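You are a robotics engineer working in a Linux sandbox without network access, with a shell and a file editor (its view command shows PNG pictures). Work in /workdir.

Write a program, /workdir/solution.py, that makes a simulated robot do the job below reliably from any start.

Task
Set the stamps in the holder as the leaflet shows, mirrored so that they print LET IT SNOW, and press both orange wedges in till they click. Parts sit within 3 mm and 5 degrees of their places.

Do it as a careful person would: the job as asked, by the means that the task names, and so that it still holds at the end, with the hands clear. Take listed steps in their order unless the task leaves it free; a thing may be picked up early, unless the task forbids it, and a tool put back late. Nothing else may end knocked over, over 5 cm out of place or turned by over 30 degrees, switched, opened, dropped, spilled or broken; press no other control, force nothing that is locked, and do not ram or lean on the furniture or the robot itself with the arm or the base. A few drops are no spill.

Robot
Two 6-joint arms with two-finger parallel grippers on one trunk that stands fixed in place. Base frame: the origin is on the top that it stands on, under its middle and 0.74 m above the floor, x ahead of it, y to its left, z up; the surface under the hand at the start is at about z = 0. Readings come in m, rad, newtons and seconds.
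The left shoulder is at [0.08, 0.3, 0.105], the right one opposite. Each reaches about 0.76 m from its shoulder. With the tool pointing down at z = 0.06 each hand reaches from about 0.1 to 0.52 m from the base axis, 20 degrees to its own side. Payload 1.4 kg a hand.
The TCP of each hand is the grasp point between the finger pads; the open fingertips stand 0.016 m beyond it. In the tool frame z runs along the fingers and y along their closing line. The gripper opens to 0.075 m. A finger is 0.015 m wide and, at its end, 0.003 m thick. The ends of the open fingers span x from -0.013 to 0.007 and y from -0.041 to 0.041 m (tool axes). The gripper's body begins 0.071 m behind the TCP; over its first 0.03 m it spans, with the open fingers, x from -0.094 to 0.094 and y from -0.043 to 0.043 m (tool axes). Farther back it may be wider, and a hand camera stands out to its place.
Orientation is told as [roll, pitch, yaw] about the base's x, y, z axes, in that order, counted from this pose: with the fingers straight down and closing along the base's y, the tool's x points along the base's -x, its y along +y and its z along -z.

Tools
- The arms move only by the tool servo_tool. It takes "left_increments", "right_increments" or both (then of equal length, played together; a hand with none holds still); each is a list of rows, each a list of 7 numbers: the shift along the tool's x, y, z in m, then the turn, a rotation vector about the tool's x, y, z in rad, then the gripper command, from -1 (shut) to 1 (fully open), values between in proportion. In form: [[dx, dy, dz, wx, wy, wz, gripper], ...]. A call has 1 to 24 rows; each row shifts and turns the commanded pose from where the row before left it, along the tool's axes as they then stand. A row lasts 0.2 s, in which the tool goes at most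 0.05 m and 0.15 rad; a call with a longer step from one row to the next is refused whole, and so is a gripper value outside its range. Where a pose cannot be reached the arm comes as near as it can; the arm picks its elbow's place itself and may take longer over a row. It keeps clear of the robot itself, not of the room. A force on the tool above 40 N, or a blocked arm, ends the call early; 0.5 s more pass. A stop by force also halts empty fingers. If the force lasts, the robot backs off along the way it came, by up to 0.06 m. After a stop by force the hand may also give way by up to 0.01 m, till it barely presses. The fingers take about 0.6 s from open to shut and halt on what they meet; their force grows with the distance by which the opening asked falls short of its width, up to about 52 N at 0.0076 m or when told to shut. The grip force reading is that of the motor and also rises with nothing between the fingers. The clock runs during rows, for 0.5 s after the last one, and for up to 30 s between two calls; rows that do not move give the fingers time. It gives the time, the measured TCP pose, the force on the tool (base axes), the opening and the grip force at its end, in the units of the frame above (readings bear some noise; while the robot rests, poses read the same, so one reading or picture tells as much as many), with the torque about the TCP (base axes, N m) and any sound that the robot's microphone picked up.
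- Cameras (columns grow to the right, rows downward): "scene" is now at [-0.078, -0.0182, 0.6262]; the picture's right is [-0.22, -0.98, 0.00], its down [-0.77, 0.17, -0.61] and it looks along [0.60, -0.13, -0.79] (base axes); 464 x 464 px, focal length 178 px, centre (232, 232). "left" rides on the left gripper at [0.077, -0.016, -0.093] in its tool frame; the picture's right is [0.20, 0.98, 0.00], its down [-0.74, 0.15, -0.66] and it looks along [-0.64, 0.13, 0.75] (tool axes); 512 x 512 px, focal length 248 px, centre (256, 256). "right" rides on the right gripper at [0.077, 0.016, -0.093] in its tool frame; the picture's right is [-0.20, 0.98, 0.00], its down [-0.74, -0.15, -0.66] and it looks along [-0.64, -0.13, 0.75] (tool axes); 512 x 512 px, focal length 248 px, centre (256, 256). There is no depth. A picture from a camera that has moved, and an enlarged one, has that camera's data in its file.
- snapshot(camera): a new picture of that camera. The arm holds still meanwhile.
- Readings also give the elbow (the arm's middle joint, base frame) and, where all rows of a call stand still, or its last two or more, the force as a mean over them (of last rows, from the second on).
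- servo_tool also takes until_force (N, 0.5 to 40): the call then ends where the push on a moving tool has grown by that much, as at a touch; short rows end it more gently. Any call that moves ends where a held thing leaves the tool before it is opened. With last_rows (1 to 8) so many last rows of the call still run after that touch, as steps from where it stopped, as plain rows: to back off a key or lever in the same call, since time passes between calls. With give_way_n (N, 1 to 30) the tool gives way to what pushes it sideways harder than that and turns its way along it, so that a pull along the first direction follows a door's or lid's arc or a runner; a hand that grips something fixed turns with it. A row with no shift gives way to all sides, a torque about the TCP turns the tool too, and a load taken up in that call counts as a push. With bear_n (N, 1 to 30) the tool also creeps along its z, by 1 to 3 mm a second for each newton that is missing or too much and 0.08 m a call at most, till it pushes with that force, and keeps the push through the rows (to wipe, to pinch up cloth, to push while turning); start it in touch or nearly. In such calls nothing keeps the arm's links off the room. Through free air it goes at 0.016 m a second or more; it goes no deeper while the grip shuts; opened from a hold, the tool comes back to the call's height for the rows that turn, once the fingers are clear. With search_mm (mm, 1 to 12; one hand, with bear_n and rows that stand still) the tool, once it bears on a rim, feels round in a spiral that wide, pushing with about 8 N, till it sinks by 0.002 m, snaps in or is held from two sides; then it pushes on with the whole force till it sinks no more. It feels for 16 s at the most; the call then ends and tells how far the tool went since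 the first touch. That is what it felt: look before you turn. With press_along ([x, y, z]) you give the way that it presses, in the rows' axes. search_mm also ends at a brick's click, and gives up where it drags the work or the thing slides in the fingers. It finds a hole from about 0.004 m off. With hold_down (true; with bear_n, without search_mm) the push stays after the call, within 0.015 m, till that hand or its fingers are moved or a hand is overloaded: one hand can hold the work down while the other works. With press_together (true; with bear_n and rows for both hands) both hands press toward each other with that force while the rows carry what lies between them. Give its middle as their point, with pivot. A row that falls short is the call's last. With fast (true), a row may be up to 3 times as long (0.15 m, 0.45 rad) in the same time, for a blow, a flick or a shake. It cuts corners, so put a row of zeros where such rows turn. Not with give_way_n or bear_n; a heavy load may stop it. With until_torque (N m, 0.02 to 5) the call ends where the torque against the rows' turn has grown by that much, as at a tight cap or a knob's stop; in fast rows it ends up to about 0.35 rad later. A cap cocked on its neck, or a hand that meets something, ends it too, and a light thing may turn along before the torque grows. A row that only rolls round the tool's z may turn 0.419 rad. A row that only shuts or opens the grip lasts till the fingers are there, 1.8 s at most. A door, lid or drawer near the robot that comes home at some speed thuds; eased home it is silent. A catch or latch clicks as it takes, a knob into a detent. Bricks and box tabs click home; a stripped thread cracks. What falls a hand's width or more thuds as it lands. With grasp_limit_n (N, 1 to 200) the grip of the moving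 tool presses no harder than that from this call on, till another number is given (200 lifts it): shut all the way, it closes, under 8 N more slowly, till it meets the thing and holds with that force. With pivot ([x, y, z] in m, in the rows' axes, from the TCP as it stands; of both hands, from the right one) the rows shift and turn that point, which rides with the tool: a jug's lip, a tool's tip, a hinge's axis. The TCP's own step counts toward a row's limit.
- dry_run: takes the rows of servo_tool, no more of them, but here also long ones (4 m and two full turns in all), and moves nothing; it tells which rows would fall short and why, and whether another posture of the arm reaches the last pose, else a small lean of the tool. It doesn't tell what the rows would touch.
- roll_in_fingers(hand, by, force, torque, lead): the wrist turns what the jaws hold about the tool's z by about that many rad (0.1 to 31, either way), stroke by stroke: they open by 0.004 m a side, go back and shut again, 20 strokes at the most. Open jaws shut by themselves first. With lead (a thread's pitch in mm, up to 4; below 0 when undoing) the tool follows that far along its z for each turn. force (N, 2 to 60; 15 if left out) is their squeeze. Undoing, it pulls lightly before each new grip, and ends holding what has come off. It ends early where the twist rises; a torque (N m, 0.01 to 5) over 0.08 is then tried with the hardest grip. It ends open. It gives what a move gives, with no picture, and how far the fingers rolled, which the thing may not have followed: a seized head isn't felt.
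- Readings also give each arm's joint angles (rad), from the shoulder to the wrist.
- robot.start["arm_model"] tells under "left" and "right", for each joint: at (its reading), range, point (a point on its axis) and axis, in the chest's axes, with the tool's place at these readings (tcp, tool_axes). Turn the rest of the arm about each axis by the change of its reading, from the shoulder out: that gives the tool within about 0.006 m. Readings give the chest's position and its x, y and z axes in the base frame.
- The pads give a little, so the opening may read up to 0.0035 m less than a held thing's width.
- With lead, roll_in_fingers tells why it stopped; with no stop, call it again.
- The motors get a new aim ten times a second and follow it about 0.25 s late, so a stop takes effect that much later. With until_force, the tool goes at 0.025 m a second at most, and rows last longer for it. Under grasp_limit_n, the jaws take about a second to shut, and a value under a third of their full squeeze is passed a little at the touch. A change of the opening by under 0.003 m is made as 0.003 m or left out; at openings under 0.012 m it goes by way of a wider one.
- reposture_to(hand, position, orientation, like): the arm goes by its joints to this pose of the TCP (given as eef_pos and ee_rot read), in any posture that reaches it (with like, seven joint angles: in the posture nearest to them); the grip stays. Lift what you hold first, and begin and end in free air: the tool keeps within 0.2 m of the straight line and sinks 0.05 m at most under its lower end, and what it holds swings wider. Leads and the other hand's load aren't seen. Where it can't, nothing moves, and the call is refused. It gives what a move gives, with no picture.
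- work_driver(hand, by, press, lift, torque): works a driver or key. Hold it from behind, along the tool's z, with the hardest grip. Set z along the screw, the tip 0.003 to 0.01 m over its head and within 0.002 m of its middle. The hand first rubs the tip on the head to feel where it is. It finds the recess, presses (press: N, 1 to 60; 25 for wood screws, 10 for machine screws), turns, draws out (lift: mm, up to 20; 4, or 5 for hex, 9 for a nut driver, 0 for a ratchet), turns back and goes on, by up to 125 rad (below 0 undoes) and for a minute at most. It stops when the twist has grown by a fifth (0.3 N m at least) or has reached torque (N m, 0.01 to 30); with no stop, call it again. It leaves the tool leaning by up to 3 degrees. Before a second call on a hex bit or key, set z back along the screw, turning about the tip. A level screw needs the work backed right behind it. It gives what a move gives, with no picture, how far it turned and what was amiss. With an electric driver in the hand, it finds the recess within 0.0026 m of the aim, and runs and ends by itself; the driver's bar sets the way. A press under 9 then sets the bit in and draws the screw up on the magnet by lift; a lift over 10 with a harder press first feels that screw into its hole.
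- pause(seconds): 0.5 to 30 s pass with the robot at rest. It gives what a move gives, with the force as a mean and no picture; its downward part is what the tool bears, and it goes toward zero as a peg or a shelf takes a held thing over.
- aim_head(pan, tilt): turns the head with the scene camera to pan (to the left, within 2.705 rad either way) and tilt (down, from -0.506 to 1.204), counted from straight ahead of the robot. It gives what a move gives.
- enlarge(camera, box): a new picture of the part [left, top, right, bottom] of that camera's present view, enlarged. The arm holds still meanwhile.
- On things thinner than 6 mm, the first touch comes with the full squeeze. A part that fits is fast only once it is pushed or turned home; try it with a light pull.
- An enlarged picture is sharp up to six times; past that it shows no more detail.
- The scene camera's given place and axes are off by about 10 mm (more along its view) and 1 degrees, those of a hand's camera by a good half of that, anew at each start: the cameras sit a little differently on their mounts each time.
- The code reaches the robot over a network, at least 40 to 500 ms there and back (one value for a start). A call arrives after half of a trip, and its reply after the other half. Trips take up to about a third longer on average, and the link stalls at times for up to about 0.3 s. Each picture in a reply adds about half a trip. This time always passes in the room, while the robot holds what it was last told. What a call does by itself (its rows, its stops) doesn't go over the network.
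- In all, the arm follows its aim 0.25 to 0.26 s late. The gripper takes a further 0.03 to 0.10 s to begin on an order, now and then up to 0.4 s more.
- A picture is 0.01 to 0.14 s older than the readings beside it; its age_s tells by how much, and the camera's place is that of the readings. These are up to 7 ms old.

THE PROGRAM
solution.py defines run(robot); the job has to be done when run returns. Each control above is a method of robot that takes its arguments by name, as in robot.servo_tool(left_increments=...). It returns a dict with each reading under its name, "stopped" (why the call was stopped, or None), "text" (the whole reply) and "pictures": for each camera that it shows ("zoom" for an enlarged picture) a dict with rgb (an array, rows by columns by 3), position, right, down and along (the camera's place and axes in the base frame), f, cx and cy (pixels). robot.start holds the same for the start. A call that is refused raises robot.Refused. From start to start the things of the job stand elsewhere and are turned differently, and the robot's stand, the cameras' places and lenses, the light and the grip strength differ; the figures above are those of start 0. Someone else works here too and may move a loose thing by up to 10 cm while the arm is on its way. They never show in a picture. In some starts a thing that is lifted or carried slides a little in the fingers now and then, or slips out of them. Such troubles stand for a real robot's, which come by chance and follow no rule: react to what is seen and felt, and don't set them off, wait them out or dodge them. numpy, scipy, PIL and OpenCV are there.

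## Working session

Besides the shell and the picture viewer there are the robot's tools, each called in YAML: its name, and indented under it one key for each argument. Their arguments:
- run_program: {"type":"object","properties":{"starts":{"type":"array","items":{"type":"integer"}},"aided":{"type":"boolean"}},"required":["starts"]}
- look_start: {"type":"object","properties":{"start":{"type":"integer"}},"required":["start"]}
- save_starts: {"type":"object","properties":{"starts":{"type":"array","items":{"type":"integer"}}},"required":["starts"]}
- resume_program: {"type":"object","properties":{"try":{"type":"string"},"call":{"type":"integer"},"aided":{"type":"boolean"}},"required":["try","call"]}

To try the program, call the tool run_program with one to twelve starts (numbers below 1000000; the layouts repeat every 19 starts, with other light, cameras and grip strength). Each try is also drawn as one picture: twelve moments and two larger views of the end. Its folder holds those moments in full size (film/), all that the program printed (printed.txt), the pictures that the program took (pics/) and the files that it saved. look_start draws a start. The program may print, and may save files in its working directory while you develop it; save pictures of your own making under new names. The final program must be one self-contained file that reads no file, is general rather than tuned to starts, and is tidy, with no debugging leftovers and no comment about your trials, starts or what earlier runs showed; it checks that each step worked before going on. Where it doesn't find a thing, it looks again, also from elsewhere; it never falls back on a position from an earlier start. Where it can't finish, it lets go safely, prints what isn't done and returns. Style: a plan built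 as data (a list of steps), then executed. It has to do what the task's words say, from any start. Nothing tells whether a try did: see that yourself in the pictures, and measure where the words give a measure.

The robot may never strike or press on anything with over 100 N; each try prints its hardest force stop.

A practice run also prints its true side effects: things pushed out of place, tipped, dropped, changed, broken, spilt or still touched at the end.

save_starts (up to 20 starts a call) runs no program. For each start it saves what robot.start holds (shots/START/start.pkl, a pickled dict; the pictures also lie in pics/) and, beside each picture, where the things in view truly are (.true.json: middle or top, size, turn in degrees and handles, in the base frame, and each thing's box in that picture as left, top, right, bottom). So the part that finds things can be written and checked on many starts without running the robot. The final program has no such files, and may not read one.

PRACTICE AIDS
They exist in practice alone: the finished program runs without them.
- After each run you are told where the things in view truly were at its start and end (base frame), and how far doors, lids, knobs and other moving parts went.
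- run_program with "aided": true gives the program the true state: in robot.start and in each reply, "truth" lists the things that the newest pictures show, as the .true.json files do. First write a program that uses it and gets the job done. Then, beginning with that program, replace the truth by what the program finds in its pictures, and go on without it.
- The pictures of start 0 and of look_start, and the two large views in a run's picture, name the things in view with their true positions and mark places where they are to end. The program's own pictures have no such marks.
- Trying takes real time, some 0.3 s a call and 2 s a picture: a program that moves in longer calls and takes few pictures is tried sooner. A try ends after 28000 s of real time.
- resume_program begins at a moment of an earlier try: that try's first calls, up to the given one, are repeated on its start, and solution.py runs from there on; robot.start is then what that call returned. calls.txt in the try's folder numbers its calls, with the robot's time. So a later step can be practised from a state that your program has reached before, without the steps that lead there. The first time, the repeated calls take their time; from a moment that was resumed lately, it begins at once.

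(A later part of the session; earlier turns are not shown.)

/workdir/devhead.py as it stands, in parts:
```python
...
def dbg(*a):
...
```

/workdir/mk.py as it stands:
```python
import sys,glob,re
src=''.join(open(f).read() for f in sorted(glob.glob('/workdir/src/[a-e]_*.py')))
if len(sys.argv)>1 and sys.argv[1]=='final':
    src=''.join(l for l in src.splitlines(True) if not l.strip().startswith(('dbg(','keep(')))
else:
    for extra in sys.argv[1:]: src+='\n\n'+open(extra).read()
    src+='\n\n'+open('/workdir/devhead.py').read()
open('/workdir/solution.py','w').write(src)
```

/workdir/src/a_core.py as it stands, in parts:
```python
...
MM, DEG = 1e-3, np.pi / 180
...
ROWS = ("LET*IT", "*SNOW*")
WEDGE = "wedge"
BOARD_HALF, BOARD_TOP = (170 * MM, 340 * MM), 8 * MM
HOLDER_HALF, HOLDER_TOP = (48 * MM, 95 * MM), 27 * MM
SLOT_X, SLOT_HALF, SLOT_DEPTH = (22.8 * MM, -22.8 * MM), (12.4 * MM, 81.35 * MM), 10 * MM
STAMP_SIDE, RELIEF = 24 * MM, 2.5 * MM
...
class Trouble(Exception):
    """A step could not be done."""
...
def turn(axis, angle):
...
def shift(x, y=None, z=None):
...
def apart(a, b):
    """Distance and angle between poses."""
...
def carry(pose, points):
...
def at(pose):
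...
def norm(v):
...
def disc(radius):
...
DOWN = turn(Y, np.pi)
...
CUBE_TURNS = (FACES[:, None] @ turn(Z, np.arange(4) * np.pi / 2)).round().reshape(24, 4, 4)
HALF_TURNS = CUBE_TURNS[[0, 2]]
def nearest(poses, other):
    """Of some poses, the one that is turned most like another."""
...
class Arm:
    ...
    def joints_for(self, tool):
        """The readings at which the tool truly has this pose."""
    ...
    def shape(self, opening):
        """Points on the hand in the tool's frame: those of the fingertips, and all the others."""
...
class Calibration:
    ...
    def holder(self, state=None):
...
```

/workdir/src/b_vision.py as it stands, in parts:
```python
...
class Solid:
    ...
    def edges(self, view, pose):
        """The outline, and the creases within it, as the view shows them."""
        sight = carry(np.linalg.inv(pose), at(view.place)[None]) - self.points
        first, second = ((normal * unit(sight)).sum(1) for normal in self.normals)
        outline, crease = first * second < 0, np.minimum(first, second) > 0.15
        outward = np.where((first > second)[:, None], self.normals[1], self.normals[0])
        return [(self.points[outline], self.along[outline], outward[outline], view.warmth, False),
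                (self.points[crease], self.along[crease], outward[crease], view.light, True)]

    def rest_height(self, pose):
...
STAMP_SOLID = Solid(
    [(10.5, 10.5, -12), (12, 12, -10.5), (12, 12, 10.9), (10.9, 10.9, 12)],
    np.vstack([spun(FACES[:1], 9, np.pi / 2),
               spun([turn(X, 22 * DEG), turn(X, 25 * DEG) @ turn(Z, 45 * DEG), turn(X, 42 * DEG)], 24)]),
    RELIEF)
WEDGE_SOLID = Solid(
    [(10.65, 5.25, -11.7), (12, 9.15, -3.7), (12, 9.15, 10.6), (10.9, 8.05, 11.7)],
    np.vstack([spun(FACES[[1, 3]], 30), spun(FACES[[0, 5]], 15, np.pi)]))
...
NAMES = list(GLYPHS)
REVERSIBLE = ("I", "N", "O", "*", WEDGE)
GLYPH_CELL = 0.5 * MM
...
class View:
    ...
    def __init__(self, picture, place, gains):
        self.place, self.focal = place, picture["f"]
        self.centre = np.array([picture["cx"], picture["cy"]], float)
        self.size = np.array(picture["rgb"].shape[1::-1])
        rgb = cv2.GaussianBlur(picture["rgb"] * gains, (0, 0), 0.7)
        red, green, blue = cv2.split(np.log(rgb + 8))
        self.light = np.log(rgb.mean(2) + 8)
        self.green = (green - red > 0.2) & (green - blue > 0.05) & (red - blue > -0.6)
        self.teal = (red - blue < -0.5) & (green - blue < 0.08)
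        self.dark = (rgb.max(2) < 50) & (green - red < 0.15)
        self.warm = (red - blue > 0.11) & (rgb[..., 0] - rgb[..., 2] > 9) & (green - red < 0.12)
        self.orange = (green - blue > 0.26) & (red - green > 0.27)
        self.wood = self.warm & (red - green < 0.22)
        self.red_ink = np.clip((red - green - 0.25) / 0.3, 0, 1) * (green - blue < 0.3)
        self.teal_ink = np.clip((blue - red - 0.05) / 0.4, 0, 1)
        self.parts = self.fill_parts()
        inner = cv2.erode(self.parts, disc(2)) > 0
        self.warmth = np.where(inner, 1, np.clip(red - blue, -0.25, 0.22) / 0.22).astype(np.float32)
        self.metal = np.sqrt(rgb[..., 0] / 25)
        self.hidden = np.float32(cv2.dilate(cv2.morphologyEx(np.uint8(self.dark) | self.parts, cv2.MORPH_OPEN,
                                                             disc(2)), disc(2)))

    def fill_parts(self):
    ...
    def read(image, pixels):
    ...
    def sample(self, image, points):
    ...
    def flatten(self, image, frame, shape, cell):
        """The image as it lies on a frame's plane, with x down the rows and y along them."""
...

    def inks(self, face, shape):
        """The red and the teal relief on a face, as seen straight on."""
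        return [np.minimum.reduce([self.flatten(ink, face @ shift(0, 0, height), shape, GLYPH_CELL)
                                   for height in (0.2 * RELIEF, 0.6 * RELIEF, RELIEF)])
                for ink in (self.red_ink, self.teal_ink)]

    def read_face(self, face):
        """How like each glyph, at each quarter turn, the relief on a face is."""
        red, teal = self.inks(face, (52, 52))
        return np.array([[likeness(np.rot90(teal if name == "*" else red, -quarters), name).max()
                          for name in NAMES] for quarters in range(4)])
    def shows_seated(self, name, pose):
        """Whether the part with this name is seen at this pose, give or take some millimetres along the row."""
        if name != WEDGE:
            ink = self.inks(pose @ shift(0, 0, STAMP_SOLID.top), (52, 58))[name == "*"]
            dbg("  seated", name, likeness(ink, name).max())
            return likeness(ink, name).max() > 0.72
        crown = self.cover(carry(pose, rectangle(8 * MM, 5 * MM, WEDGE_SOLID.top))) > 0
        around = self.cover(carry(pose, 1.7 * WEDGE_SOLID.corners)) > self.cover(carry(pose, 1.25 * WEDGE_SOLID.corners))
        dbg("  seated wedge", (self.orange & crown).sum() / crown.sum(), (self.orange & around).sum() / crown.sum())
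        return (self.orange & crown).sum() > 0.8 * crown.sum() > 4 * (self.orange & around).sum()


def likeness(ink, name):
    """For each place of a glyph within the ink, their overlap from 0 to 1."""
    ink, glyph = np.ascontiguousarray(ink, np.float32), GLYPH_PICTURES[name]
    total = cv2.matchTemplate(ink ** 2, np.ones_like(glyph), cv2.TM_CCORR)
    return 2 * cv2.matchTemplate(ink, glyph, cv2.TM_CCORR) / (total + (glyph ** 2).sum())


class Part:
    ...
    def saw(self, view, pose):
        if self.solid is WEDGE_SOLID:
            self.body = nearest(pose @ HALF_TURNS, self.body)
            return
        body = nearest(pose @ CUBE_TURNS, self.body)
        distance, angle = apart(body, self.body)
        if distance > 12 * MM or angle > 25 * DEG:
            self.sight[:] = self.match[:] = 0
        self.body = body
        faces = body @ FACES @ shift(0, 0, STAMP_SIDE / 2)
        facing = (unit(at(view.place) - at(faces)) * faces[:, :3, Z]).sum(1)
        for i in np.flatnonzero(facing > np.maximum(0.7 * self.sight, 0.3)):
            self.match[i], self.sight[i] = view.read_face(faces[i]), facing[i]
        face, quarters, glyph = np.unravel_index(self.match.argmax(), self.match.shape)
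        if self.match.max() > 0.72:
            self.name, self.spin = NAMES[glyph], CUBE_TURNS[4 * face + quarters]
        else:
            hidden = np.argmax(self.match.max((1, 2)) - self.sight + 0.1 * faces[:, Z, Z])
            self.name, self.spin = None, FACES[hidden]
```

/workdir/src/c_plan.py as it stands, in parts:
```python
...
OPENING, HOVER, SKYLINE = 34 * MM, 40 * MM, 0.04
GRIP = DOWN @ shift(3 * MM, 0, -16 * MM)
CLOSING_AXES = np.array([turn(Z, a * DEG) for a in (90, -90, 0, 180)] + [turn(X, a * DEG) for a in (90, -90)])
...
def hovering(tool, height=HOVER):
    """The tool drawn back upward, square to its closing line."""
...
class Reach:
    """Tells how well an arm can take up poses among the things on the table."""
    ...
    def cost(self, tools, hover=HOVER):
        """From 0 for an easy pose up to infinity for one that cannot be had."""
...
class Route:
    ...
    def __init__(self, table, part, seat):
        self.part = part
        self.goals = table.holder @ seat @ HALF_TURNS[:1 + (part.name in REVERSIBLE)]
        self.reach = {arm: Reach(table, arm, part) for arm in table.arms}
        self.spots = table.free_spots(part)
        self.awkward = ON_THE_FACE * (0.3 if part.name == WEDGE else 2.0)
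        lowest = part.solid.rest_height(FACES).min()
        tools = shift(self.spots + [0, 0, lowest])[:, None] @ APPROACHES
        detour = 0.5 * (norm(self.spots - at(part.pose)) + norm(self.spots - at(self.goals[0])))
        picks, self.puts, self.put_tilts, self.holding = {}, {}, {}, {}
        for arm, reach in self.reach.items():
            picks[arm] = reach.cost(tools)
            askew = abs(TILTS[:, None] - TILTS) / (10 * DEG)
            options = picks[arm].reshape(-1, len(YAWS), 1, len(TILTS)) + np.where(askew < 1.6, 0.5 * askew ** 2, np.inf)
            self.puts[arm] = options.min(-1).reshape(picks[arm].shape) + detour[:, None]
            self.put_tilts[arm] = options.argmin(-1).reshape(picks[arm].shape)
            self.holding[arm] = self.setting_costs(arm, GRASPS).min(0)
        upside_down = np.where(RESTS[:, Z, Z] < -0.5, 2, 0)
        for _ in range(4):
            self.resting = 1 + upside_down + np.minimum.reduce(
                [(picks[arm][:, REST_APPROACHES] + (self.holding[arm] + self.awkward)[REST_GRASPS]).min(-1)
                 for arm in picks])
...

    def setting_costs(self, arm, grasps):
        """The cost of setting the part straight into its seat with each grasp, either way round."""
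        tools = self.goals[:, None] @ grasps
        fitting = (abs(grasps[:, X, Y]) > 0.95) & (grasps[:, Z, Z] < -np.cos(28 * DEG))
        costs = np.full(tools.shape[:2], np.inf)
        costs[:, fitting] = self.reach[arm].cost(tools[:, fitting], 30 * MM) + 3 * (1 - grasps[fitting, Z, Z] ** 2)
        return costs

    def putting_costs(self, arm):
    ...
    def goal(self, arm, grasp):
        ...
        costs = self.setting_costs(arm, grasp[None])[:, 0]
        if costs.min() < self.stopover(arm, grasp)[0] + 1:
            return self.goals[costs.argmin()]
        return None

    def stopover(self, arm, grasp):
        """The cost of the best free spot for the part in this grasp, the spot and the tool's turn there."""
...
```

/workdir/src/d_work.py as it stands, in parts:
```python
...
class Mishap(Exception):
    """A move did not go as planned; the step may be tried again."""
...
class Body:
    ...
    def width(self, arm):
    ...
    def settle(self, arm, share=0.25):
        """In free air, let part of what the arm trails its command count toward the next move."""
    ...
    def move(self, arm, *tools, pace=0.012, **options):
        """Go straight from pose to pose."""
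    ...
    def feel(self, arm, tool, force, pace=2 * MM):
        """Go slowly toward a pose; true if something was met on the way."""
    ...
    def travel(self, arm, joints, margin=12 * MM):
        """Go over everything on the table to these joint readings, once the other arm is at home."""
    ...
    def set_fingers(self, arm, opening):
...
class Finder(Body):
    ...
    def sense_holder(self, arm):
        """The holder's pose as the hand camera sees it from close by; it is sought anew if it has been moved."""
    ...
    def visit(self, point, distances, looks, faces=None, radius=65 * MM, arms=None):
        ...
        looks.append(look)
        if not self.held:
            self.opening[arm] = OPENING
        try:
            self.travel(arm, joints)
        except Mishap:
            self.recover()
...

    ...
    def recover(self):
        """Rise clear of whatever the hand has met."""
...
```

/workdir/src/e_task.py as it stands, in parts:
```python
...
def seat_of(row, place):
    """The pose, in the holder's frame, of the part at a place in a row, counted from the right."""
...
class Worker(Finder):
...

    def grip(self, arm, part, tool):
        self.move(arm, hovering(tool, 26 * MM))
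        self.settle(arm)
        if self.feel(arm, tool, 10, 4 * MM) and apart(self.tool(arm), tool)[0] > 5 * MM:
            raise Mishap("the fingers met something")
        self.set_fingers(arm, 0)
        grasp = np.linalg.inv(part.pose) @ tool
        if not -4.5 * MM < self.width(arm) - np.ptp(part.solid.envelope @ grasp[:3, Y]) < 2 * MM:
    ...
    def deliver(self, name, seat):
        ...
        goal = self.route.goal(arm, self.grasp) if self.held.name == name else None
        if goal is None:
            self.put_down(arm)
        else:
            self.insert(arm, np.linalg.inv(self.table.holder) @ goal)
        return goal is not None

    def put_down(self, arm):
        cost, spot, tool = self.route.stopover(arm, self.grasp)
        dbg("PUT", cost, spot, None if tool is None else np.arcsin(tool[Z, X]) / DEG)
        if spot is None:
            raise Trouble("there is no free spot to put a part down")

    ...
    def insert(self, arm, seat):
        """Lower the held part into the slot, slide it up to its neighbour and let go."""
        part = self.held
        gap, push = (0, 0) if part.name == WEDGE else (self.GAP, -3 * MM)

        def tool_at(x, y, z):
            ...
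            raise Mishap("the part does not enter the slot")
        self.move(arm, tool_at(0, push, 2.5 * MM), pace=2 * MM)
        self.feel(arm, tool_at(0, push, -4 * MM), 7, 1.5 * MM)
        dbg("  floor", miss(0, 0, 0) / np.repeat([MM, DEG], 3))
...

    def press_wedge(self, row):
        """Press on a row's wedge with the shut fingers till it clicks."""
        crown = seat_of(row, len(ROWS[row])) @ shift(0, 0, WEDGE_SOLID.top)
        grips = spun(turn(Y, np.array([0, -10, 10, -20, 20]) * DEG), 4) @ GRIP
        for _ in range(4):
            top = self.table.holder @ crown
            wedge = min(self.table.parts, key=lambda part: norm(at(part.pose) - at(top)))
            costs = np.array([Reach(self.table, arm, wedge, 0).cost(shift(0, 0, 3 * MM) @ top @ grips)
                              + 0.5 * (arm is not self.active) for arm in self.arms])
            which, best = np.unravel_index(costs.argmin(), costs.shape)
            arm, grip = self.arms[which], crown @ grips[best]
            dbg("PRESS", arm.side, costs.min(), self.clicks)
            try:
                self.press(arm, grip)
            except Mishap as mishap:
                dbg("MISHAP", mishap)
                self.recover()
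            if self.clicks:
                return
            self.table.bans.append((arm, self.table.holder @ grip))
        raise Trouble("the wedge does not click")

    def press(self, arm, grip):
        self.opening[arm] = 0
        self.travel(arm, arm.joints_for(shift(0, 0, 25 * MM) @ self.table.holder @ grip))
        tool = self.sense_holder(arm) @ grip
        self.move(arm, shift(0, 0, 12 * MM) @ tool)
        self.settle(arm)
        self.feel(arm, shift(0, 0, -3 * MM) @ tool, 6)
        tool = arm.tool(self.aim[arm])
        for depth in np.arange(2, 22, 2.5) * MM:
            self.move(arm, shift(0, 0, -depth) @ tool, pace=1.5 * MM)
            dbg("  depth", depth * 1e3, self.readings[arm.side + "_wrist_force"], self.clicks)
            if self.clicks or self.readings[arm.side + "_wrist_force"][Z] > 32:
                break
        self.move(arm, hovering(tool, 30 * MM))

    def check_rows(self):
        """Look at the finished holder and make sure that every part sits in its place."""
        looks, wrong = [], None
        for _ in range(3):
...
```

```bash
cd /workdir; grep -h "heard" runs/01[0-2]*/notes.txt | cut -c1-140; ls runs/012_start8/film | head -30; python3 - <<'E'
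import re
def sub(f,a,b):
    s=open(f).read(); assert s.count(a)==1,(f,a,s.count(a)); open(f,'w').write(s.replace(a,b))
sub('src/a_core.py','HOLDER_HALF, HOLDER_TOP = (48 * MM, 95 * MM), 27 * MM','HOLDER_HALF, HOLDER_TOP = (48.4 * MM, 95.6 * MM), 27 * MM')
f='src/b_vision.py'
sub(f,'''        outline, crease = first * second < 0, np.minimum(first, second) > 0.15
        outward = np.where((first > second)[:, None], self.normals[1], self.normals[0])
''','''        outward = np.where((first > second)[:, None], self.normals[1], self.normals[0])
        bare = view.sample(view.fingers, carry(pose, self.points + 0.6 * MM * outward)) < 0.5
        outline, crease = bare & (first * second < 0), bare & (np.minimum(first, second) > 0.15)
''')
sub(f,'''        self.hidden = np.float32(cv2.dilate(cv2.morphologyEx(np.uint8(self.dark) | self.parts, cv2.MORPH_OPEN,
                                                             disc(2)), disc(2)))
''','''        self.fingers, self.hidden = (np.float32(cv2.dilate(cv2.morphologyEx(mask, cv2.MORPH_OPEN, disc(2)), disc(2)))
                                     for mask in (np.uint8(self.dark), self.dark | self.parts))
''')
sub(f,'''    def inks(self, face, shape):
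        """The red and the teal relief on a face, as seen straight on."""
        return [np.minimum.reduce([self.flatten(ink, face @ shift(0, 0, height), shape, GLYPH_CELL)
                                   for height in (0.2 * RELIEF, 0.6 * RELIEF, RELIEF)])
                for ink in (self.red_ink, self.teal_ink)]

    def read_face(self, face):
        """How like each glyph, at each quarter turn, the relief on a face is."""
        red, teal = self.inks(face, (52, 52))
''','''    def read_face(self, face, shape=(52, 52)):
        """How like each glyph, at each quarter turn, the relief on a face is."""
        red, teal = (np.minimum.reduce([self.flatten(ink, face @ shift(0, 0, height), shape, GLYPH_CELL)
                                        for height in (0.2 * RELIEF, 0.6 * RELIEF, RELIEF)])
                     for ink in (self.red_ink, self.teal_ink))
''')
sub(f,'''            ink = self.inks(pose @ shift(0, 0, STAMP_SOLID.top), (52, 58))[name == "*"]
            dbg("  seated", name, likeness(ink, name).max())
            return likeness(ink, name).max() > 0.72
''','''            match = self.read_face(pose @ shift(0, 0, STAMP_SOLID.top), (52, 58))
            dbg("  seated", name, match[:, NAMES.index(name)], match.max())
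            return match[0, NAMES.index(name)] > max(0.72, match.max() - 0.025)
''')
sub(f,'''            self.name, self.spin = NAMES[glyph], CUBE_TURNS[4 * face + quarters]
''','''            self.name = NAMES[glyph]
            self.spin = nearest(CUBE_TURNS[4 * face + quarters] @ ways_round(self.name), self.spin)
''')
sub(f,'''def likeness(ink, name):''','''def ways_round(name):
    """The turns about the upright axis that leave a part looking the same."""
    return HALF_TURNS[:1 + (name in REVERSIBLE)]


def likeness(ink, name):''')
f='src/c_plan.py'
sub(f,'GRIP = DOWN @ shift(3 * MM, 0, -16 * MM)','GRIP = DOWN @ shift(-2 * MM, 0, -17.5 * MM)')
sub(f,'''        self.part = part
        self.goals = table.holder @ seat @ HALF_TURNS[:1 + (part.name in REVERSIBLE)]
''','''        self.part, self.seat = part, table.holder @ seat
''')
sub(f,'norm(self.spots - at(self.goals[0]))','norm(self.spots - at(self.seat))')
sub(f,'''        tools = self.goals[:, None] @ grasps
        fitting = (abs(grasps[:, X, Y]) > 0.95) & (grasps[:, Z, Z] < -np.cos(28 * DEG))
        costs = np.full(tools.shape[:2], np.inf)
        costs[:, fitting] = self.reach[arm].cost(tools[:, fitting], 30 * MM) + 3 * (1 - grasps[fitting, Z, Z] ** 2)
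        return costs
''','''        grasps = ways_round(self.part.name)[:, None] @ grasps
        tips = carry(grasps, self.reach[arm].tips)
        toward_neighbour = np.where(tips[..., Z] < STAMP_SOLID.top + 2 * MM, -tips[..., Y], 0).max(-1)
        fitting = ((abs(grasps[..., X, Y]) > 0.95) & (grasps[..., Z, Z] < -np.cos(28 * DEG))
                   & (toward_neighbour < self.part.solid.corners[:, Y].max()))
        costs, grasps = np.full(fitting.shape, np.inf), grasps[fitting]
        tools = shift(0, 0, 1.5 * MM) @ self.seat @ grasps
        costs[fitting] = self.reach[arm].cost(tools, 30 * MM) + 3 * (1 - grasps[:, Z, Z] ** 2)
        return costs
''')
sub(f,'''            return self.goals[costs.argmin()]''','''            return self.seat @ ways_round(self.part.name)[costs.argmin()]''')
f='src/e_task.py'
s=open(f).read()
a=s.index('    def press_wedge');b=s.index('    def check_rows')
s=s[:a]+'''    def press_wedge(self, row):
        """Press a row's wedge straight down till it clicks: under the flat fingertips, or else held by its top."""
        seat = seat_of(row, len(ROWS[row]))
        wedge = min(self.table.parts, key=lambda part: norm(at(part.pose) - at(self.table.holder @ seat)))
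        on_top = seat @ shift(0, 0, WEDGE_SOLID.top) @ HALF_TURNS @ DOWN @ shift(2 * MM, 0, -16 * MM)
        astride = seat @ shift(0, 0, 4 * MM) @ turn(Z, 90 * DEG) @ turn(Y, np.arange(-15, 16, 5) * DEG) @ GRIP
        for grips, opening in [(on_top, 6 * MM), (astride, OPENING)] * 3:
            tools = shift(0, 0, 4 * MM) @ self.table.holder @ grips
            costs = np.array([Reach(self.table, arm, wedge, opening).cost(tools) + 0.5 * (arm is not self.active)
                              for arm in self.arms])
            which, best = np.unravel_index(costs.argmin(), costs.shape)
            dbg("PRESS", self.arms[which].side, opening, costs, self.clicks)
            if np.isinf(costs.min()):
                continue
            try:
                self.press(self.arms[which], grips[best], opening)
            except Mishap as mishap:
                dbg("MISHAP", mishap)
                self.recover()
            if self.clicks:
                return
            self.table.bans.append((self.arms[which], tools[best]))
        raise Trouble("the wedge does not click")

    def press(self, arm, grip, opening):
        self.opening[arm] = opening
        self.travel(arm, arm.joints_for(shift(0, 0, 30 * MM) @ self.table.holder @ grip))
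        for height in (22 * MM, 11 * MM):
            tool = self.sense_holder(arm) @ grip
            self.move(arm, shift(0, 0, height) @ tool, pace=4 * MM)
            self.settle(arm)
        self.feel(arm, tool, 8)
        if opening == OPENING:
            self.set_fingers(arm, 0)
        for depth in np.arange(5, 31, 2.5) * MM:
            self.move(arm, shift(0, 0, -depth) @ tool, pace=1.5 * MM)
            dbg("  depth", depth * 1e3, self.readings[arm.side + "_wrist_force"], self.clicks)
            if self.clicks or self.readings[arm.side + "_wrist_force"][Z] > 31:
                break
        self.move(arm, tool, pace=4 * MM)
        self.set_fingers(arm, opening)
        self.move(arm, hovering(tool, 30 * MM))

'''+s[b:]
open(f,'w').write(s)
sub(f,'''        gap, push = (0, 0) if part.name == WEDGE else (self.GAP, -3 * MM)
''','''        gap, push = (1 * MM, 0) if part.name == WEDGE else (self.GAP, -3 * MM)
''')
sub(f,'''        self.move(arm, tool_at(0, push, 2.5 * MM), pace=2 * MM)
''','''        tips = carry(seat @ self.grasp, arm.shape(STAMP_SIDE)[0])
        self.move(arm, tool_at(0, push, max(2.5 * MM, 2.5 * MM - tips[:, Z].min())), pace=2 * MM)
''')
E
python3 t2.py "range(0,19)" | grep -v holder
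```

```text
[269]   play right 2 t 402.600 [283.42 -93.03  56.37] F [3.3, 0.6, 13.7] w 0.000  ['heard: snap']
[260]   play right 3 t 401.800 [282.38 -94.57  56.45] F [3.4, 0.6, 17.8] w 0.000  ['heard: snap']
00_0s.png
01_39s.png
02_87s.png
03_159s.png
04_253s.png
05_398s.png
06_579s.png
07_720s.png
08_889s.png
09_1154s.png
10_1421s.png
11_1668s.png
    L:l>,r>(1.2) E? T:r-20>-20(0.5) *:r+15>15(0.3) I:r>(0.0) T:r>,r>(1.2) w:r+5>5,r-45>35,r>(3.3) *:r-15>-15(0.3) S:r>(0.0) N:r>(0.0) O:r>(0.0) W:r>(0.4) *:r-10>-10(0.1) w:r-45>35,r>(2.3) 13s
    L:r>(0.0) E? T:r-15>-15(0.3) *:r+10>10(0.1) I:r>,r+35>-50,r>(3.3) T:r>(0.0) w:l-45>35,r>(2.3) *:r>(0.0) S:r-10>-10(0.1) N:r>(0.0) O:r>(0.0) W:r-10>-10(0.1) *:r-10>-10(0.1) w:r-40>40,r>(3.0) 12s
    L:l>,r>(1.2) E:r+15>15(0.3) T:r>(0.0) *:r>(0.0) I:r>(0.0) T:r-10>-10(0.2) w:r-45>35,r>(2.4) *:r-40>40,r>(2.5) S:l>,r>(1.2) N:r>(0.0) O:r-5>-5(0.0) W:r>(0.0) *? w:r-30>-30,r-45>35,r>(4.0) 12s
    L:r-10>-10(0.1) E:r>,r>(1.1) T:r+10>10,r>(1.2) *:r>(0.0) I:r>(0.0) T:r>(0.0) w:r+30>-50,r>(3.2) *:r-10>-10(0.1) S:l-25>-25(0.9) N:r>(0.0) O:r>(0.0) W:r+5>5(0.1) *:l>,r>(1.1) w:r-40>40,r>(2.6) 13s
    L:r>(0.0) E:r-25>-25(0.8) T:r-10>-10(0.1) *:r>(0.0) I:r>(0.0) T:r-15>-15(0.3) w:r+35>-45,r>(2.5) *:r>(0.0) S:l>,l+40>-45,r>(4.0) N:r-10>-10(0.2) O:l-40>40,r>(2.4) W:r>(0.0) *:r-15>-15(0.3) w:r>,l-45>35,r>(3.2) 12s
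    L:r-5>-5(0.0) E? T:r-10>-10,r>(1.1) *:r>(0.0) I:r>(0.0) T:r>(0.0) w:r>,r+35>-45,r>(3.4) *:r-5>-5(0.0) S:l>,r>(1.2) N:r>(0.0) O:r-15>-15(0.3) W:r>,r>(1.1) *:r+5>5(0.1) w:r>,r+35>-45,r>(3.3) 12s
    L:r-25>-25(0.8) E:r>(0.0) T:r-25>-25(0.8) *:r>(0.0) I:r+15>15(0.3) T:r-5>-5(0.0) w:r>,r+35>-45,r>(3.2) *:r>,r+35>-50,r>(3.1) S:r>(0.0) N:r-5>-5(0.0) O:r>(0.0) W:r>(0.0) *:r>(0.0) w:r>,r-45>35,r>(3.2) 14s
    L:r+5>5(0.0) E:r>(0.0) T:r>(0.0) *:r>(0.0) I:r+5>5,r+40>-45,r>(3.3) T:r>,r>(1.2) w:r>,l-45>35,r>(3.2) *:r>(0.0) S:r+5>5(0.1) N:r>(0.0) O:r>(0.0) W:r>(0.0) *:r>(0.0) w:r>,r-45>35,r>(3.3) 16s
    L:r>(0.0) E:r>(0.0) T:r>(0.0) *:r>(0.0) I:r>(0.0) T:r>(0.0) w:r>,r-45>35,r>(3.3) *:r>(0.0) S:l-25>-25(1.1) N:r>(0.0) O:r>(0.0) W:r>(0.0) *:r>(0.0) w:r>,l-45>35,r>(3.4) 13s
    L:l>,r>(1.2) E:r+20>20(0.5) T:r-5>-5,r>(1.1) *:r>(0.0) I:r>(0.0) T:r>(0.0) w:r-10>-10,l-45>35,r>(3.3) *:r+10>10(0.4) S:l>,r>(1.2) N:r>(0.0) O:r>(0.0) W:r>,r>(1.1) *? w:r>,l-45>35,r>(3.4) 15s
    L:l-25>-25(0.8) E:r>(0.0) T:l>,r+5>5(1.2) *:r>(0.0) I:r-12>(0.1) T:r>(0.0) w:l+5>5,l-45>35,r-5>-5(3.3) *:l-25>-25(0.9) S:l>,r>(1.2) N:r>(0.0) O:r>(0.0) W:r>,r>(1.1) *:l-25>-25(0.8) w:r>,r-45>35,r>(3.3) 16s
    L:l-25>-25(0.8) E:l-14>10,r>(1.1) T:l-20>-20,r>(1.3) *:l-25>-25(0.8) I:r-5>-5(0.0) T:r>,r-5>-5(1.2) w:l>,l-45>35,r-10>-10(3.5) *:l>,r>(1.2) S:l>,r>(1.2) N:r>(0.0) O:r>(0.0) W:r-15>-15(0.3) *:r+30>30,r-5>-5(1.7) w:l-20>-20,r-45>35,r-5>-5(3.5) 19s
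    L:l>,r>(1.2) E:r+10>10(0.1) T:r>,r>(1.1) *:r>(0.0) I? T:r>,r>(1.2) w:r-45>35,r>(2.4) *:r>(0.0) S:l>,r>(1.2) N:r>(0.0) O:r-40>40,r>(2.4) W:r>(0.0) *:r-15>-15(0.3) w:r-40>40,r>(3.0) 16s
    L:r>(0.0) E:r>(0.0) T:r+5>5,r>(1.1) *:r>(0.0) I:r>(0.0) T:r>(0.0) w:r>,r-45>35,r>(3.3) *:r>(0.0) S:r-10>-10(0.3) N? O:r>(0.0) W:r>,r>(1.1) *:r+13>(0.1) w:r-5>-5,l-45>35,r>(3.3) 15s
    L:r+5>5(0.0) E? T:r-5>-5(0.0) *:r>(0.0) I? T:r>(0.0) w:r>,r+35>-45,r>(3.3) *:r>,r>(1.2) S:r-15>-15(0.3) N:r>(0.0) O:r>(0.0) W:r>(0.0) *:r-5>-5(0.0) w:r>,r-45>35,r>(3.2) 12s
    L:r-5>-5(0.0) E:r+25>25,r>(2.1) T:l-25>-25(0.8) *:r+5>5(0.0) I:r>(0.0) T:r>(0.0) w:r-15>-15,r+35>-45,r>(3.5) *:r-5>-5(0.0) S:l>,r>(1.2) N:r>(0.0) O:r>(0.0) W:r>,r>(1.1) *:r>(0.0) w:r-25>-25,l-45>35,r>(3.6) 12s
    L:l>,r>(1.2) E:r>(0.0) T:r-25>-25(0.9) *:r-2>10(0.2) I? T:r>(0.0) w:r-25>-25,r+35>-45,r>(3.7) *:r-5>-5(0.0) S:l>,r>(1.2) N:r>(0.0) O:r>(0.0) W:r>,r>(1.1) *:r-45>40,r>(2.1) w:r-45>35,r>(2.4) 10s
    L:l>,r>(1.2) E:r>(0.0) T:r-10>-10(0.1) *:r+15>15(0.4) I? T:r>,r>(1.2) w:r>,l-45>35,r>(3.4) *:r+5>5(0.1) S:l-25>-25(0.9) N:r>(0.0) O:r>(0.0) W:r-10>-10(0.1) *:r-45>40,r>(2.1) w:l-45>35,r>(2.4) 12s
    L:r-10>-10(0.1) E:r>(0.0) T:l>,r+5>5(1.1) *:r>(0.0) I:r>,r>(1.2) T:r>,r>(1.2) w:r-45>35,r>(2.4) *:r-15>-15(0.3) S:l-25>-25(0.9) N:r>(0.0) O:l-25>-25(0.9) W:r>(0.0) *:r-45>40,r>(2.0) w:r>,r-45>35,r>(3.3) 14s
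```

```bash
cd /workdir; python3 - <<'E'
def sub(f,a,b):
    s=open(f).read(); assert s.count(a)==1,(f,a,s.count(a)); open(f,'w').write(s.replace(a,b))
f='src/e_task.py'
sub(f,'''        self.feel(arm, tool, 8)
        if opening''','''        self.lower(arm, tool)
        if opening''')
sub(f,'''        if self.feel(arm, tool, 10, 4 * MM) and apart(self.tool(arm), tool)[0] > 5 * MM:
            raise Mishap("the fingers met something")
        self.set_fingers(arm, 0)
''','''        self.lower(arm, tool)
        self.set_fingers(arm, 0)
''')
sub(f,'''    def grip(self, arm, part, tool):''','''    def lower(self, arm, tool):
        if self.feel(arm, tool, 10, 4 * MM) and apart(self.tool(arm), tool)[0] > 5 * MM:
            raise Mishap("the fingers met something")

    def grip(self, arm, part, tool):''')
sub(f,'''        if goal is None:
            self.put_down(arm)
        else:
            self.insert(arm, np.linalg.inv(self.table.holder) @ goal)
        return goal is not None
''','''        if goal is None:
            self.put_down(arm)
            return False
        try:
            self.insert(arm, np.linalg.inv(self.table.holder) @ goal)
        except Mishap:
            self.route.misses += 1
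            self.table.bans.append((arm, goal @ self.grasp))
            raise
        return True
''')
f='src/c_plan.py'
sub(f,'''        self.part, self.seat = part, table.holder @ seat
''','''        self.part, self.seat, self.misses = part, table.holder @ seat, 0
''')
sub(f,'''        if costs.min() < self.stopover(arm, grasp)[0] + 1:''','''        if self.misses < 2 and costs.min() < self.stopover(arm, grasp)[0] + 1:''')
f='src/d_work.py'
sub(f,'''            if not self.held:
                self.opening[arm] = OPENING
            try:
                self.move(arm, hovering(self.tool(arm), 30 * MM))
''','''            try:
                if not self.held and self.width(arm) > self.opening[arm] + 8 * MM:
                    self.set_fingers(arm, OPENING)
                self.move(arm, hovering(self.tool(arm), 30 * MM))
''')
E
cat t1.py t9.py
```

```text
from dev import *
import time,json
m=load();globals().update({k:v for k,v in m.__dict__.items() if k[0]!='_'})
st=pickle.load(open('shots/0/start.pkl','rb'))
for side in('left','right'):
    a=Arm(side,st);q=np.delete(st[side+'_joint angles'],2);T=reported_tool(st,side)
    print(step_between(a.forward(q),T)*1e3,(a.inverse(T)-q)*1e3,at(a.mount)*1e3,a.misreading(q,a.errors)/DEG, step_between(a.tool(a.joints_for(T)),T)*1e3, at(a.forward(a.home)))
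ims=[];m.dbg=lambda *a:None
things=json.load(open('shots/0/pics/000_scene.true.json'))['things']
for run in('004_start0','006_start0'):
    L=pickle.load(open(f'runs/{run}/log.pkl','rb'))
    z=[r['pictures']['zoom'] for nm,k,r in L if nm=='enlarge']
    for p in (z[:7] if run[2]=='4' else z[:17]):
        g=white_balance([p]);t=time.time();v=View(p,reported_camera(p),g)
        b=v.blobs(v.parts)
        if not len(b): continue
        b=b[np.argmin(norm(v.pixels(b)-256))]
        s,pose,sc=v.find_part(v.parts,b,lambda p:.008,[])
        P=Part(s,pose);P.saw(v,pose)
        th=min(things,key=lambda t:norm(np.array(t['centre'])-at(pose)))
        srt=np.sort(P.match.ravel())[::-1]
        print(P.name,'%.2f'%sc,at(pose)*1e3,'tilt %.0f'%(np.arccos(P.pose[2,2])/DEG),'yaw %.0f'%(np.arctan2(P.pose[1,0],P.pose[0,0])/DEG-90),th['name'],th['yaw'],srt[:5],'%.2fs'%(time.time()-t))
        im=p['rgb'].copy();draw(m,v,im,s,P.pose);ims.append(im)
sheet(ims,6,'pics/a.png',250)
from dev import *
m=load();globals().update({k:v for k,v in m.__dict__.items() if k[0]!='_'})
run=sys.argv[1]
st,calls=log(run);kept=pickle.load(open(glob.glob(f'runs/{run}*/kept.pkl')[0],'rb'))
ims=[]
for n,kind,name,holder,seat,place in [k for k in kept if k[1]=='seated']:
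    pic=unpack(calls[n-1][2])['pictures']['zoom']
    view=View(pic,place,white_balance([unpack(calls[n-2][2])['pictures'][calls[n-2][1]['camera']]]))
    rgb=np.clip(255*(pic['rgb']/255.)**0.7,0,255).astype(np.uint8).copy()
    draw(m,view,rgb,WEDGE_SOLID if name==WEDGE else STAMP_SOLID,holder@seat)
    if name!=WEDGE:
        ink=view.inks(holder@seat@shift(0,0,12*MM),(56,76))[name=='*']
        l=likeness(ink,name);print(n,name,l.max(),(np.array(np.unravel_index(l.argmax(),l.shape))-[6,16])*.5)
    cv2.putText(rgb,str(n),(5,25),0,0.8,(255,255,0),2);ims.append(rgb)
sheet(ims,4,'pics/hand.png',320)
```

```bash
cd /workdir; python3 - <<'E'
def sub(f,a,b):
    s=open(f).read(); assert s.count(a)==1,(f,a,s.count(a)); open(f,'w').write(s.replace(a,b))
sub('src/e_task.py','''            self.route.misses += 1
            self.table.bans.append((arm, goal @ self.grasp))
''','''            self.route.misses += 1
            if self.route.misses > 1:
                self.table.bans.append((arm, goal @ self.grasp))
''')
sub('t9.py','''    if name!=WEDGE:
        ink=view.inks(holder@seat@shift(0,0,12*MM),(56,76))[name=='*']
        l=likeness(ink,name);print(n,name,l.max(),(np.array(np.unravel_index(l.argmax(),l.shape))-[6,16])*.5)
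''','''    print(view.shows_seated(name,holder@seat),end=' ')
''')
E
python3 t9.py 012_start8;python3 t9.py 012_start3; python3 t1.py | cut -c1-130
```

```text
[0]   seated L [0.98 0.46 0.25 0.46] 0.982
True [0]   seated E [0.97 0.55 0.74 0.54] 0.965
True [0]   seated T [0.97 0.24 0.65 0.26] 0.966
True [0]   seated * [0.86 0.66 0.86 0.66] 0.859
True [0]   seated I [0.97 0.22 0.97 0.22] 0.970
True [0]   seated T [0.98 0.24 0.66 0.26] 0.978
True [0]   seated wedge 1.000 0.000
True [0]   seated * [0.86 0.66 0.86 0.66] 0.864
True [0]   seated S [0.97 0.45 0.92 0.44] 0.968
True [0]   seated N [0.97 0.55 0.97 0.55] 0.967
True [0]   seated O [0.94 0.89 0.94 0.89] 0.944
True [0]   seated W [0.96 0.64 0.81 0.64] 0.963
True [0]   seated * [0.86 0.67 0.86 0.67] 0.863
True [0]   seated L [0.72 0.17 0.65 0.42] 0.813
False [0]   seated E [0.94 0.54 0.73 0.53] 0.939
True [0]   seated T [0.96 0.23 0.64 0.22] 0.964
True [0]   seated * [0.86 0.64 0.86 0.64] 0.856
True [0]   seated I [0.96 0.22 0.96 0.22] 0.961
True [0]   seated T [0.95 0.24 0.65 0.25] 0.953
True [0]   seated wedge 1.000 0.050
True [ 0.72 -4.45 -0.34  7.79 -0.43 -8.  ] [ -7.36  -3.52   3.74  -0.65   7.78 -15.36] [ 77.48 -16.56 -92.99] [ 0.    0.    0.   -0.23 
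[ 0.45  0.49  0.16 -0.18  1.55 -0.99] [ 1.33 -0.44  1.54  0.45 -0.19  0.33] [ 77.29  16.38 -93.4 ] [ 0.    0.    0.   -0.23  0.   
wedge 1.13 [ 355.02 -309.87   21.55] tilt 90 yaw -242 locking wedge -62.0 [0. 0. 0. 0. 0.] 0.25s
wedge 1.09 [ 354.29 -317.11   21.05] tilt 90 yaw -243 locking wedge -62.0 [0. 0. 0. 0. 0.] 0.22s
wedge 1.11 [ 352.36 -306.04   21.87] tilt 90 yaw -242 locking wedge -62.0 [0. 0. 0. 0. 0.] 0.23s
wedge 1.21 [ 343.29 -307.7    21.59] tilt 90 yaw -243 locking wedge -62.0 [0. 0. 0. 0. 0.] 0.23s
N 1.10 [ 367.42 -388.37   26.7 ] tilt 0 yaw -13 letter n stamp 168.0 [0.98 0.98 0.69 0.69 0.62] 0.18s
N 1.06 [ 365.12 -398.57   25.28] tilt 0 yaw -13 letter n stamp 168.0 [0.96 0.96 0.66 0.66 0.62] 0.17s
N 1.08 [ 359.89 -385.51   26.31] tilt nan yaw -13 letter n stamp 168.0 [0.96 0.96 0.67 0.66 0.62] 0.16s
L 1.11 [379.83 171.35  23.51] tilt 0 yaw -203 letter l stamp 159.0 [0.99 0.76 0.58 0.58 0.58] 0.16s
L 1.08 [370.48 171.99  21.61] tilt nan yaw -204 letter l stamp 159.0 [0.98 0.75 0.58 0.58 0.58] 0.14s
* 1.16 [306.05 117.8   24.33] tilt 0 yaw 15 snowflake peg stamp 18.0 [0.89 0.89 0.67 0.67 0.06] 0.17s
* 1.13 [296.74 120.9   21.36] tilt nan yaw -165 snowflake peg stamp 18.0 [0.83 0.83 0.61 0.61 0.  ] 0.14s
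T 1.06 [391.95  69.37  24.71] tilt 0 yaw -199 letter t stamp 164.0 [0.97 0.78 0.78 0.65 0.59] 0.15s
S 1.17 [309.29  61.43  25.44] tilt nan yaw -238 letter s stamp 125.0 [0.97 0.92 0.77 0.75 0.69] 0.17s
S 1.09 [300.34  65.81  22.4 ] tilt 0 yaw -238 letter s stamp 125.0 [0.96 0.92 0.77 0.76 0.68] 0.13s
O 1.13 [200.95 131.01  26.23] tilt 0 yaw -7 letter o stamp 176.0 [0.96 0.96 0.91 0.91 0.69] 0.17s
O 1.10 [192.49 136.11  22.76] tilt 0 yaw -187 letter o stamp 176.0 [0.96 0.96 0.89 0.89 0.7 ] 0.13s
W 1.11 [431.66 -18.7   28.65] tilt 0 yaw -52 letter w stamp -51.0 [0.93 0.68 0.64 0.64 0.62] 0.16s
I 1.19 [ 263.54 -344.01   27.31] tilt 0 yaw 36 letter i stamp 37.0 [0.99 0.99 0.79 0.79 0.41] 0.17s
I 1.12 [ 256.79 -341.22   28.24] tilt 0 yaw -144 letter i stamp 37.0 [0.99 0.99 0.79 0.79 0.41] 0.14s
* 1.13 [ 177.46 -292.04   28.13] tilt nan yaw -194 snowflake peg stamp 167.0 [0.82 0.82 0.6  0.6  0.  ] 0.14s
wedge 1.18 [ 354.45 -309.68   21.93] tilt 90 yaw -243 locking wedge -62.0 [0. 0. 0. 0. 0.] 0.21s
wedge 1.15 [ 346.55 -305.6    23.22] tilt 90 yaw -243 locking wedge -62.0 [0. 0. 0. 0. 0.] 0.21s/workdir/t1.py:22: RuntimeWarning: invalid value encountered in arccos
  print(P.name,'%.2f'%sc,at(pose)*1e3,'tilt %.0f'%(np.arccos(P.pose[2,2])/DEG),'yaw %.0f'%(np.arctan2(P.pose[1,0],P.pose[0,0])/DEG-90),th['name'],th['yaw'],srt[:5],'%.2fs'%(time.time()-t))
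```

```bash
cd /workdir; python3 mk.py
```

```text
(no output)
```

run_program:
  starts: [100,101,102,105]

```text
start 100: the program ran to its end; ended at 715 s after 508 calls; force stops 0; side effects: none; picture: runs/019_start100/film.png
truly, at the start (base frame, m): letter l stamp middle [0.328, 0.032, 0.021], turned -90.0 degrees; letter t stamp middle [0.401, -0.441, 0.021], turned 98.0 degrees; snowflake peg stamp middle [0.227, 0.089, 0.021], turned 37.0 degrees; letter i stamp middle [0.267, -0.242, 0.021], turned -73.0 degrees; letter t stamp middle [0.437, -0.016, 0.021], turned 71.0 degrees; snowflake peg stamp middle [0.281, 0.106, 0.021], turned 163.0 degrees; letter s stamp middle [0.427, 0.139, 0.021], turned 165.0 degrees; letter n stamp middle [0.348, -0.434, 0.021], turned -78.0 degrees; letter o stamp middle [0.216, 0.16, 0.021], turned 35.0 degrees; letter w stamp middle [0.434, -0.224, 0.021], turned -24.0 degrees; snowflake peg stamp middle [0.176, -0.198, 0.021], turned -49.0 degrees; locking wedge middle [0.477, -0.151, 0.017], turned 85.0 degrees; locking wedge middle [0.357, -0.336, 0.017], turned 33.0 degrees; snowflake t-shirt middle [0.283, 0.379, 0.032], its own corners (two of the hem, then the upper outer ends) [[0.204, 0.375, 0.001], [0.276, 0.383, 0.001], [0.332, 0.281, 0.001], [0.228, 0.456, 0.001]], the middle of its top edge [0.367, 0.356, 0.005], 20% lying open; green project board middle [0.345, -0.12, 0.004], turned -90.0 degrees; stamp holder middle [0.305, -0.12, 0.018], turned -90.0 degrees
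truly, at the end (base frame, m): letter l stamp middle [0.328, -0.19, 0.03], turned -90.0 degrees; letter e stamp middle [0.328, -0.166, 0.03], turned -90.0 degrees; letter t stamp middle [0.328, -0.07, 0.03], turned -90.0 degrees; snowflake peg stamp middle [0.282, -0.19, 0.03], turned 90.0 degrees; letter i stamp middle [0.328, -0.094, 0.03], turned -90.0 degrees; letter t stamp middle [0.328, -0.142, 0.03], turned -90.0 degrees; snowflake peg stamp middle [0.282, -0.07, 0.03], turned 90.0 degrees; letter s stamp middle [0.282, -0.166, 0.03], turned -90.0 degrees; letter n stamp middle [0.282, -0.142, 0.03], turned 90.0 degrees; letter o stamp middle [0.282, -0.118, 0.03], turned 90.0 degrees; letter w stamp middle [0.282, -0.094, 0.03], turned -90.0 degrees; snowflake peg stamp middle [0.328, -0.118, 0.03], turned -90.0 degrees; locking wedge middle [0.328, -0.047, 0.029], turned -90.0 degrees; locking wedge middle [0.282, -0.047, 0.029], turned 90.0 degrees; stamp holder middle [0.305, -0.12, 0.018], turned -90.0 degrees; green project board middle [0.345, -0.12, 0.004], turned -90.0 degrees
Stopped: not seen in place: wedge. Not done: check both rows; withdraw the hands

start 101: the program ran to its end; ended at 902 s after 547 calls; force stops 0; side effects: none; picture: runs/019_start101/film.png
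truly, at the start (base frame, m): letter l stamp middle [0.447, -0.098, 0.021], turned 9.0 degrees; letter e stamp middle [0.07, -0.496, 0.013], turned 148.0 degrees; letter t stamp middle [0.344, -0.625, 0.021], turned 67.0 degrees; snowflake peg stamp middle [0.193, -0.002, 0.021], turned 100.0 degrees; letter i stamp middle [0.156, -0.382, 0.013], turned -19.0 degrees; letter t stamp middle [0.472, -0.316, 0.021], turned 2.0 degrees; snowflake peg stamp middle [0.215, -0.427, 0.021], turned -55.0 degrees; letter s stamp middle [0.375, -0.039, 0.021], turned 120.0 degrees; letter n stamp middle [0.369, -0.576, 0.021], turned -65.0 degrees; letter o stamp middle [0.262, -0.091, 0.021], turned -160.0 degrees; letter w stamp middle [0.413, -0.461, 0.021], turned -145.0 degrees; snowflake peg stamp middle [0.148, -0.498, 0.012], turned 113.0 degrees; locking wedge middle [0.354, -0.151, 0.017], turned -107.0 degrees; locking wedge middle [0.432, -0.162, 0.017], turned -7.0 degrees; snowflake t-shirt middle [0.283, 0.179, 0.032], its own corners (two of the hem, then the upper outer ends) [[0.204, 0.175, 0.001], [0.276, 0.183, 0.001], [0.332, 0.081, 0.001], [0.228, 0.256, 0.001]], the middle of its top edge [0.367, 0.156, 0.005], 20% lying open; stamp holder middle [0.305, -0.32, 0.018], turned -90.0 degrees
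truly, at the end (base frame, m): letter l stamp middle [0.328, -0.39, 0.03], turned -90.0 degrees; letter e stamp middle [0.328, -0.366, 0.03], turned -90.0 degrees; letter t stamp middle [0.328, -0.342, 0.03], turned -90.0 degrees; snowflake peg stamp middle [0.282, -0.27, 0.03], turned 90.0 degrees; letter i stamp middle [0.329, -0.294, 0.03], turned 90.0 degrees; letter t stamp middle [0.328, -0.27, 0.03], turned -90.0 degrees; snowflake peg stamp middle [0.328, -0.318, 0.03], turned 90.0 degrees; letter s stamp middle [0.282, -0.366, 0.03], turned -90.0 degrees; letter n stamp middle [0.282, -0.342, 0.03], turned 90.0 degrees; letter o stamp middle [0.282, -0.318, 0.03], turned -90.0 degrees; letter w stamp middle [0.282, -0.294, 0.03], turned -90.0 degrees; snowflake peg stamp middle [0.282, -0.39, 0.03], turned -90.0 degrees; locking wedge middle [0.328, -0.248, 0.029], turned -89.0 degrees; locking wedge middle [0.282, -0.248, 0.029], turned -90.0 degrees
Done: both rows are set and both wedges have clicked.

start 102: the program ran to its end; ended at 210 s after 118 calls; force stops 0; side effects: none; picture: runs/019_start102/film.png
truly, at the start (base frame, m): letter l stamp middle [0.363, 0.058, 0.021], turned -21.0 degrees; letter e stamp middle [0.279, -0.354, 0.021], turned -159.0 degrees; letter t stamp middle [0.398, -0.554, 0.021], turned -27.0 degrees; snowflake peg stamp middle [0.289, -0.074, 0.021], turned 111.0 degrees; letter i stamp middle [0.151, -0.422, 0.012], turned -62.0 degrees; letter t stamp middle [0.334, -0.067, 0.021], turned 138.0 degrees; snowflake peg stamp middle [0.203, 0.067, 0.021], turned -39.0 degrees; letter s stamp middle [0.409, 0.013, 0.021], turned 115.0 degrees; letter n stamp middle [0.359, -0.491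, 0.021], turned -107.0 degrees; letter o stamp middle [0.243, 0.009, 0.021], turned 93.0 degrees; letter w stamp middle [0.412, -0.429, 0.021], turned 62.0 degrees; snowflake peg stamp middle [0.181, -0.356, 0.021], turned -139.0 degrees; locking wedge middle [0.379, -0.191, 0.017], turned -16.0 degrees; locking wedge middle [0.405, -0.357, 0.017], turned -26.0 degrees; snowflake t-shirt middle [0.283, 0.279, 0.032], its own corners (two of the hem, then the upper outer ends) [[0.204, 0.275, 0.001], [0.276, 0.283, 0.001], [0.332, 0.181, 0.001], [0.228, 0.356, 0.001]], the middle of its top edge [0.367, 0.256, 0.005], 20% lying open; stamp holder middle [0.305, -0.22, 0.018], turned -90.0 degrees
truly, at the end (base frame, m): letter e stamp middle [0.279, -0.354, 0.021], turned -159.0 degrees; letter t stamp middle [0.398, -0.554, 0.021], turned -27.0 degrees; letter i stamp middle [0.151, -0.422, 0.012], turned -62.0 degrees; letter n stamp middle [0.359, -0.491, 0.021], turned -107.0 degrees; letter w stamp middle [0.412, -0.429, 0.021], turned 62.0 degrees; snowflake peg stamp middle [0.181, -0.356, 0.021], turned -139.0 degrees; locking wedge middle [0.405, -0.357, 0.017], turned -26.0 degrees
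Stopped: L could not be set. Not done: set L in row 1; set E in row 1; set T in row 1; set * in row 1; set I in row 1; set T in row 1; set wedge in row 1; press the wedge of row 1 home; set * in row 2; set S in row 2; set N in row 2; set O in row 2; set W in row 2; set * in row 2; set wedge in row 2; press the wedge of row 2 home; check both rows; withdraw the hands

start 105: the program ran to its end; ended at 1036 s after 588 calls; force stops 0; side effects: none; picture: runs/019_start105/film.png
truly, at the start (base frame, m): letter l stamp middle [0.305, 0.133, 0.021], turned 26.0 degrees; letter e stamp middle [0.151, -0.222, 0.013], turned -85.0 degrees; letter t stamp middle [0.362, -0.406, 0.021], turned -96.0 degrees; snowflake peg stamp middle [0.298, 0.247, 0.021], turned -125.0 degrees; letter i stamp middle [0.159, -0.164, 0.017], turned 47.0 degrees; letter t stamp middle [0.443, 0.069, 0.021], turned 126.0 degrees; snowflake peg stamp middle [0.249, 0.17, 0.021], turned -6.0 degrees; letter s stamp middle [0.419, 0.184, 0.021], turned 161.0 degrees; letter n stamp middle [0.306, -0.323, 0.021], turned 117.0 degrees; letter o stamp middle [0.143, 0.11, 0.013], turned -159.0 degrees; letter w stamp middle [0.428, -0.25, 0.021], turned -13.0 degrees; snowflake peg stamp middle [0.248, -0.276, 0.021], turned -64.0 degrees; locking wedge middle [0.411, 0.001, 0.017], turned 40.0 degrees; locking wedge middle [0.363, -0.281, 0.017], turned 104.0 degrees; snowflake t-shirt middle [0.283, 0.429, 0.032], its own corners (two of the hem, then the upper outer ends) [[0.204, 0.425, 0.001], [0.276, 0.433, 0.001], [0.332, 0.331, 0.001], [0.228, 0.506, 0.001]], the middle of its top edge [0.367, 0.406, 0.005], 20% lying open; green project board middle [0.345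, -0.07, 0.004], turned -90.0 degrees
truly, at the end (base frame, m): letter l stamp middle [0.328, -0.14, 0.03], turned -90.0 degrees; letter e stamp middle [0.328, -0.116, 0.03], turned -90.0 degrees; letter t stamp middle [0.328, -0.02, 0.03], turned -90.0 degrees; snowflake peg stamp middle [0.282, -0.02, 0.03], turned 90.0 degrees; letter i stamp middle [0.328, -0.044, 0.03], turned 90.0 degrees; letter t stamp middle [0.328, -0.092, 0.03], turned -90.0 degrees; snowflake peg stamp middle [0.281, -0.14, 0.03], turned -90.0 degrees; letter s stamp middle [0.282, -0.116, 0.03], turned -90.0 degrees; letter n stamp middle [0.281, -0.092, 0.03], turned -90.0 degrees; letter o stamp middle [0.281, -0.068, 0.03], turned -90.0 degrees; letter w stamp middle [0.282, -0.044, 0.03], turned -90.0 degrees; snowflake peg stamp middle [0.328, -0.068, 0.03], turned -90.0 degrees; locking wedge middle [0.328, 0.002, 0.029], turned 90.0 degrees; locking wedge middle [0.282, 0.002, 0.029], turned -91.0 degrees
Done: both rows are set and both wedges have clicked.
```

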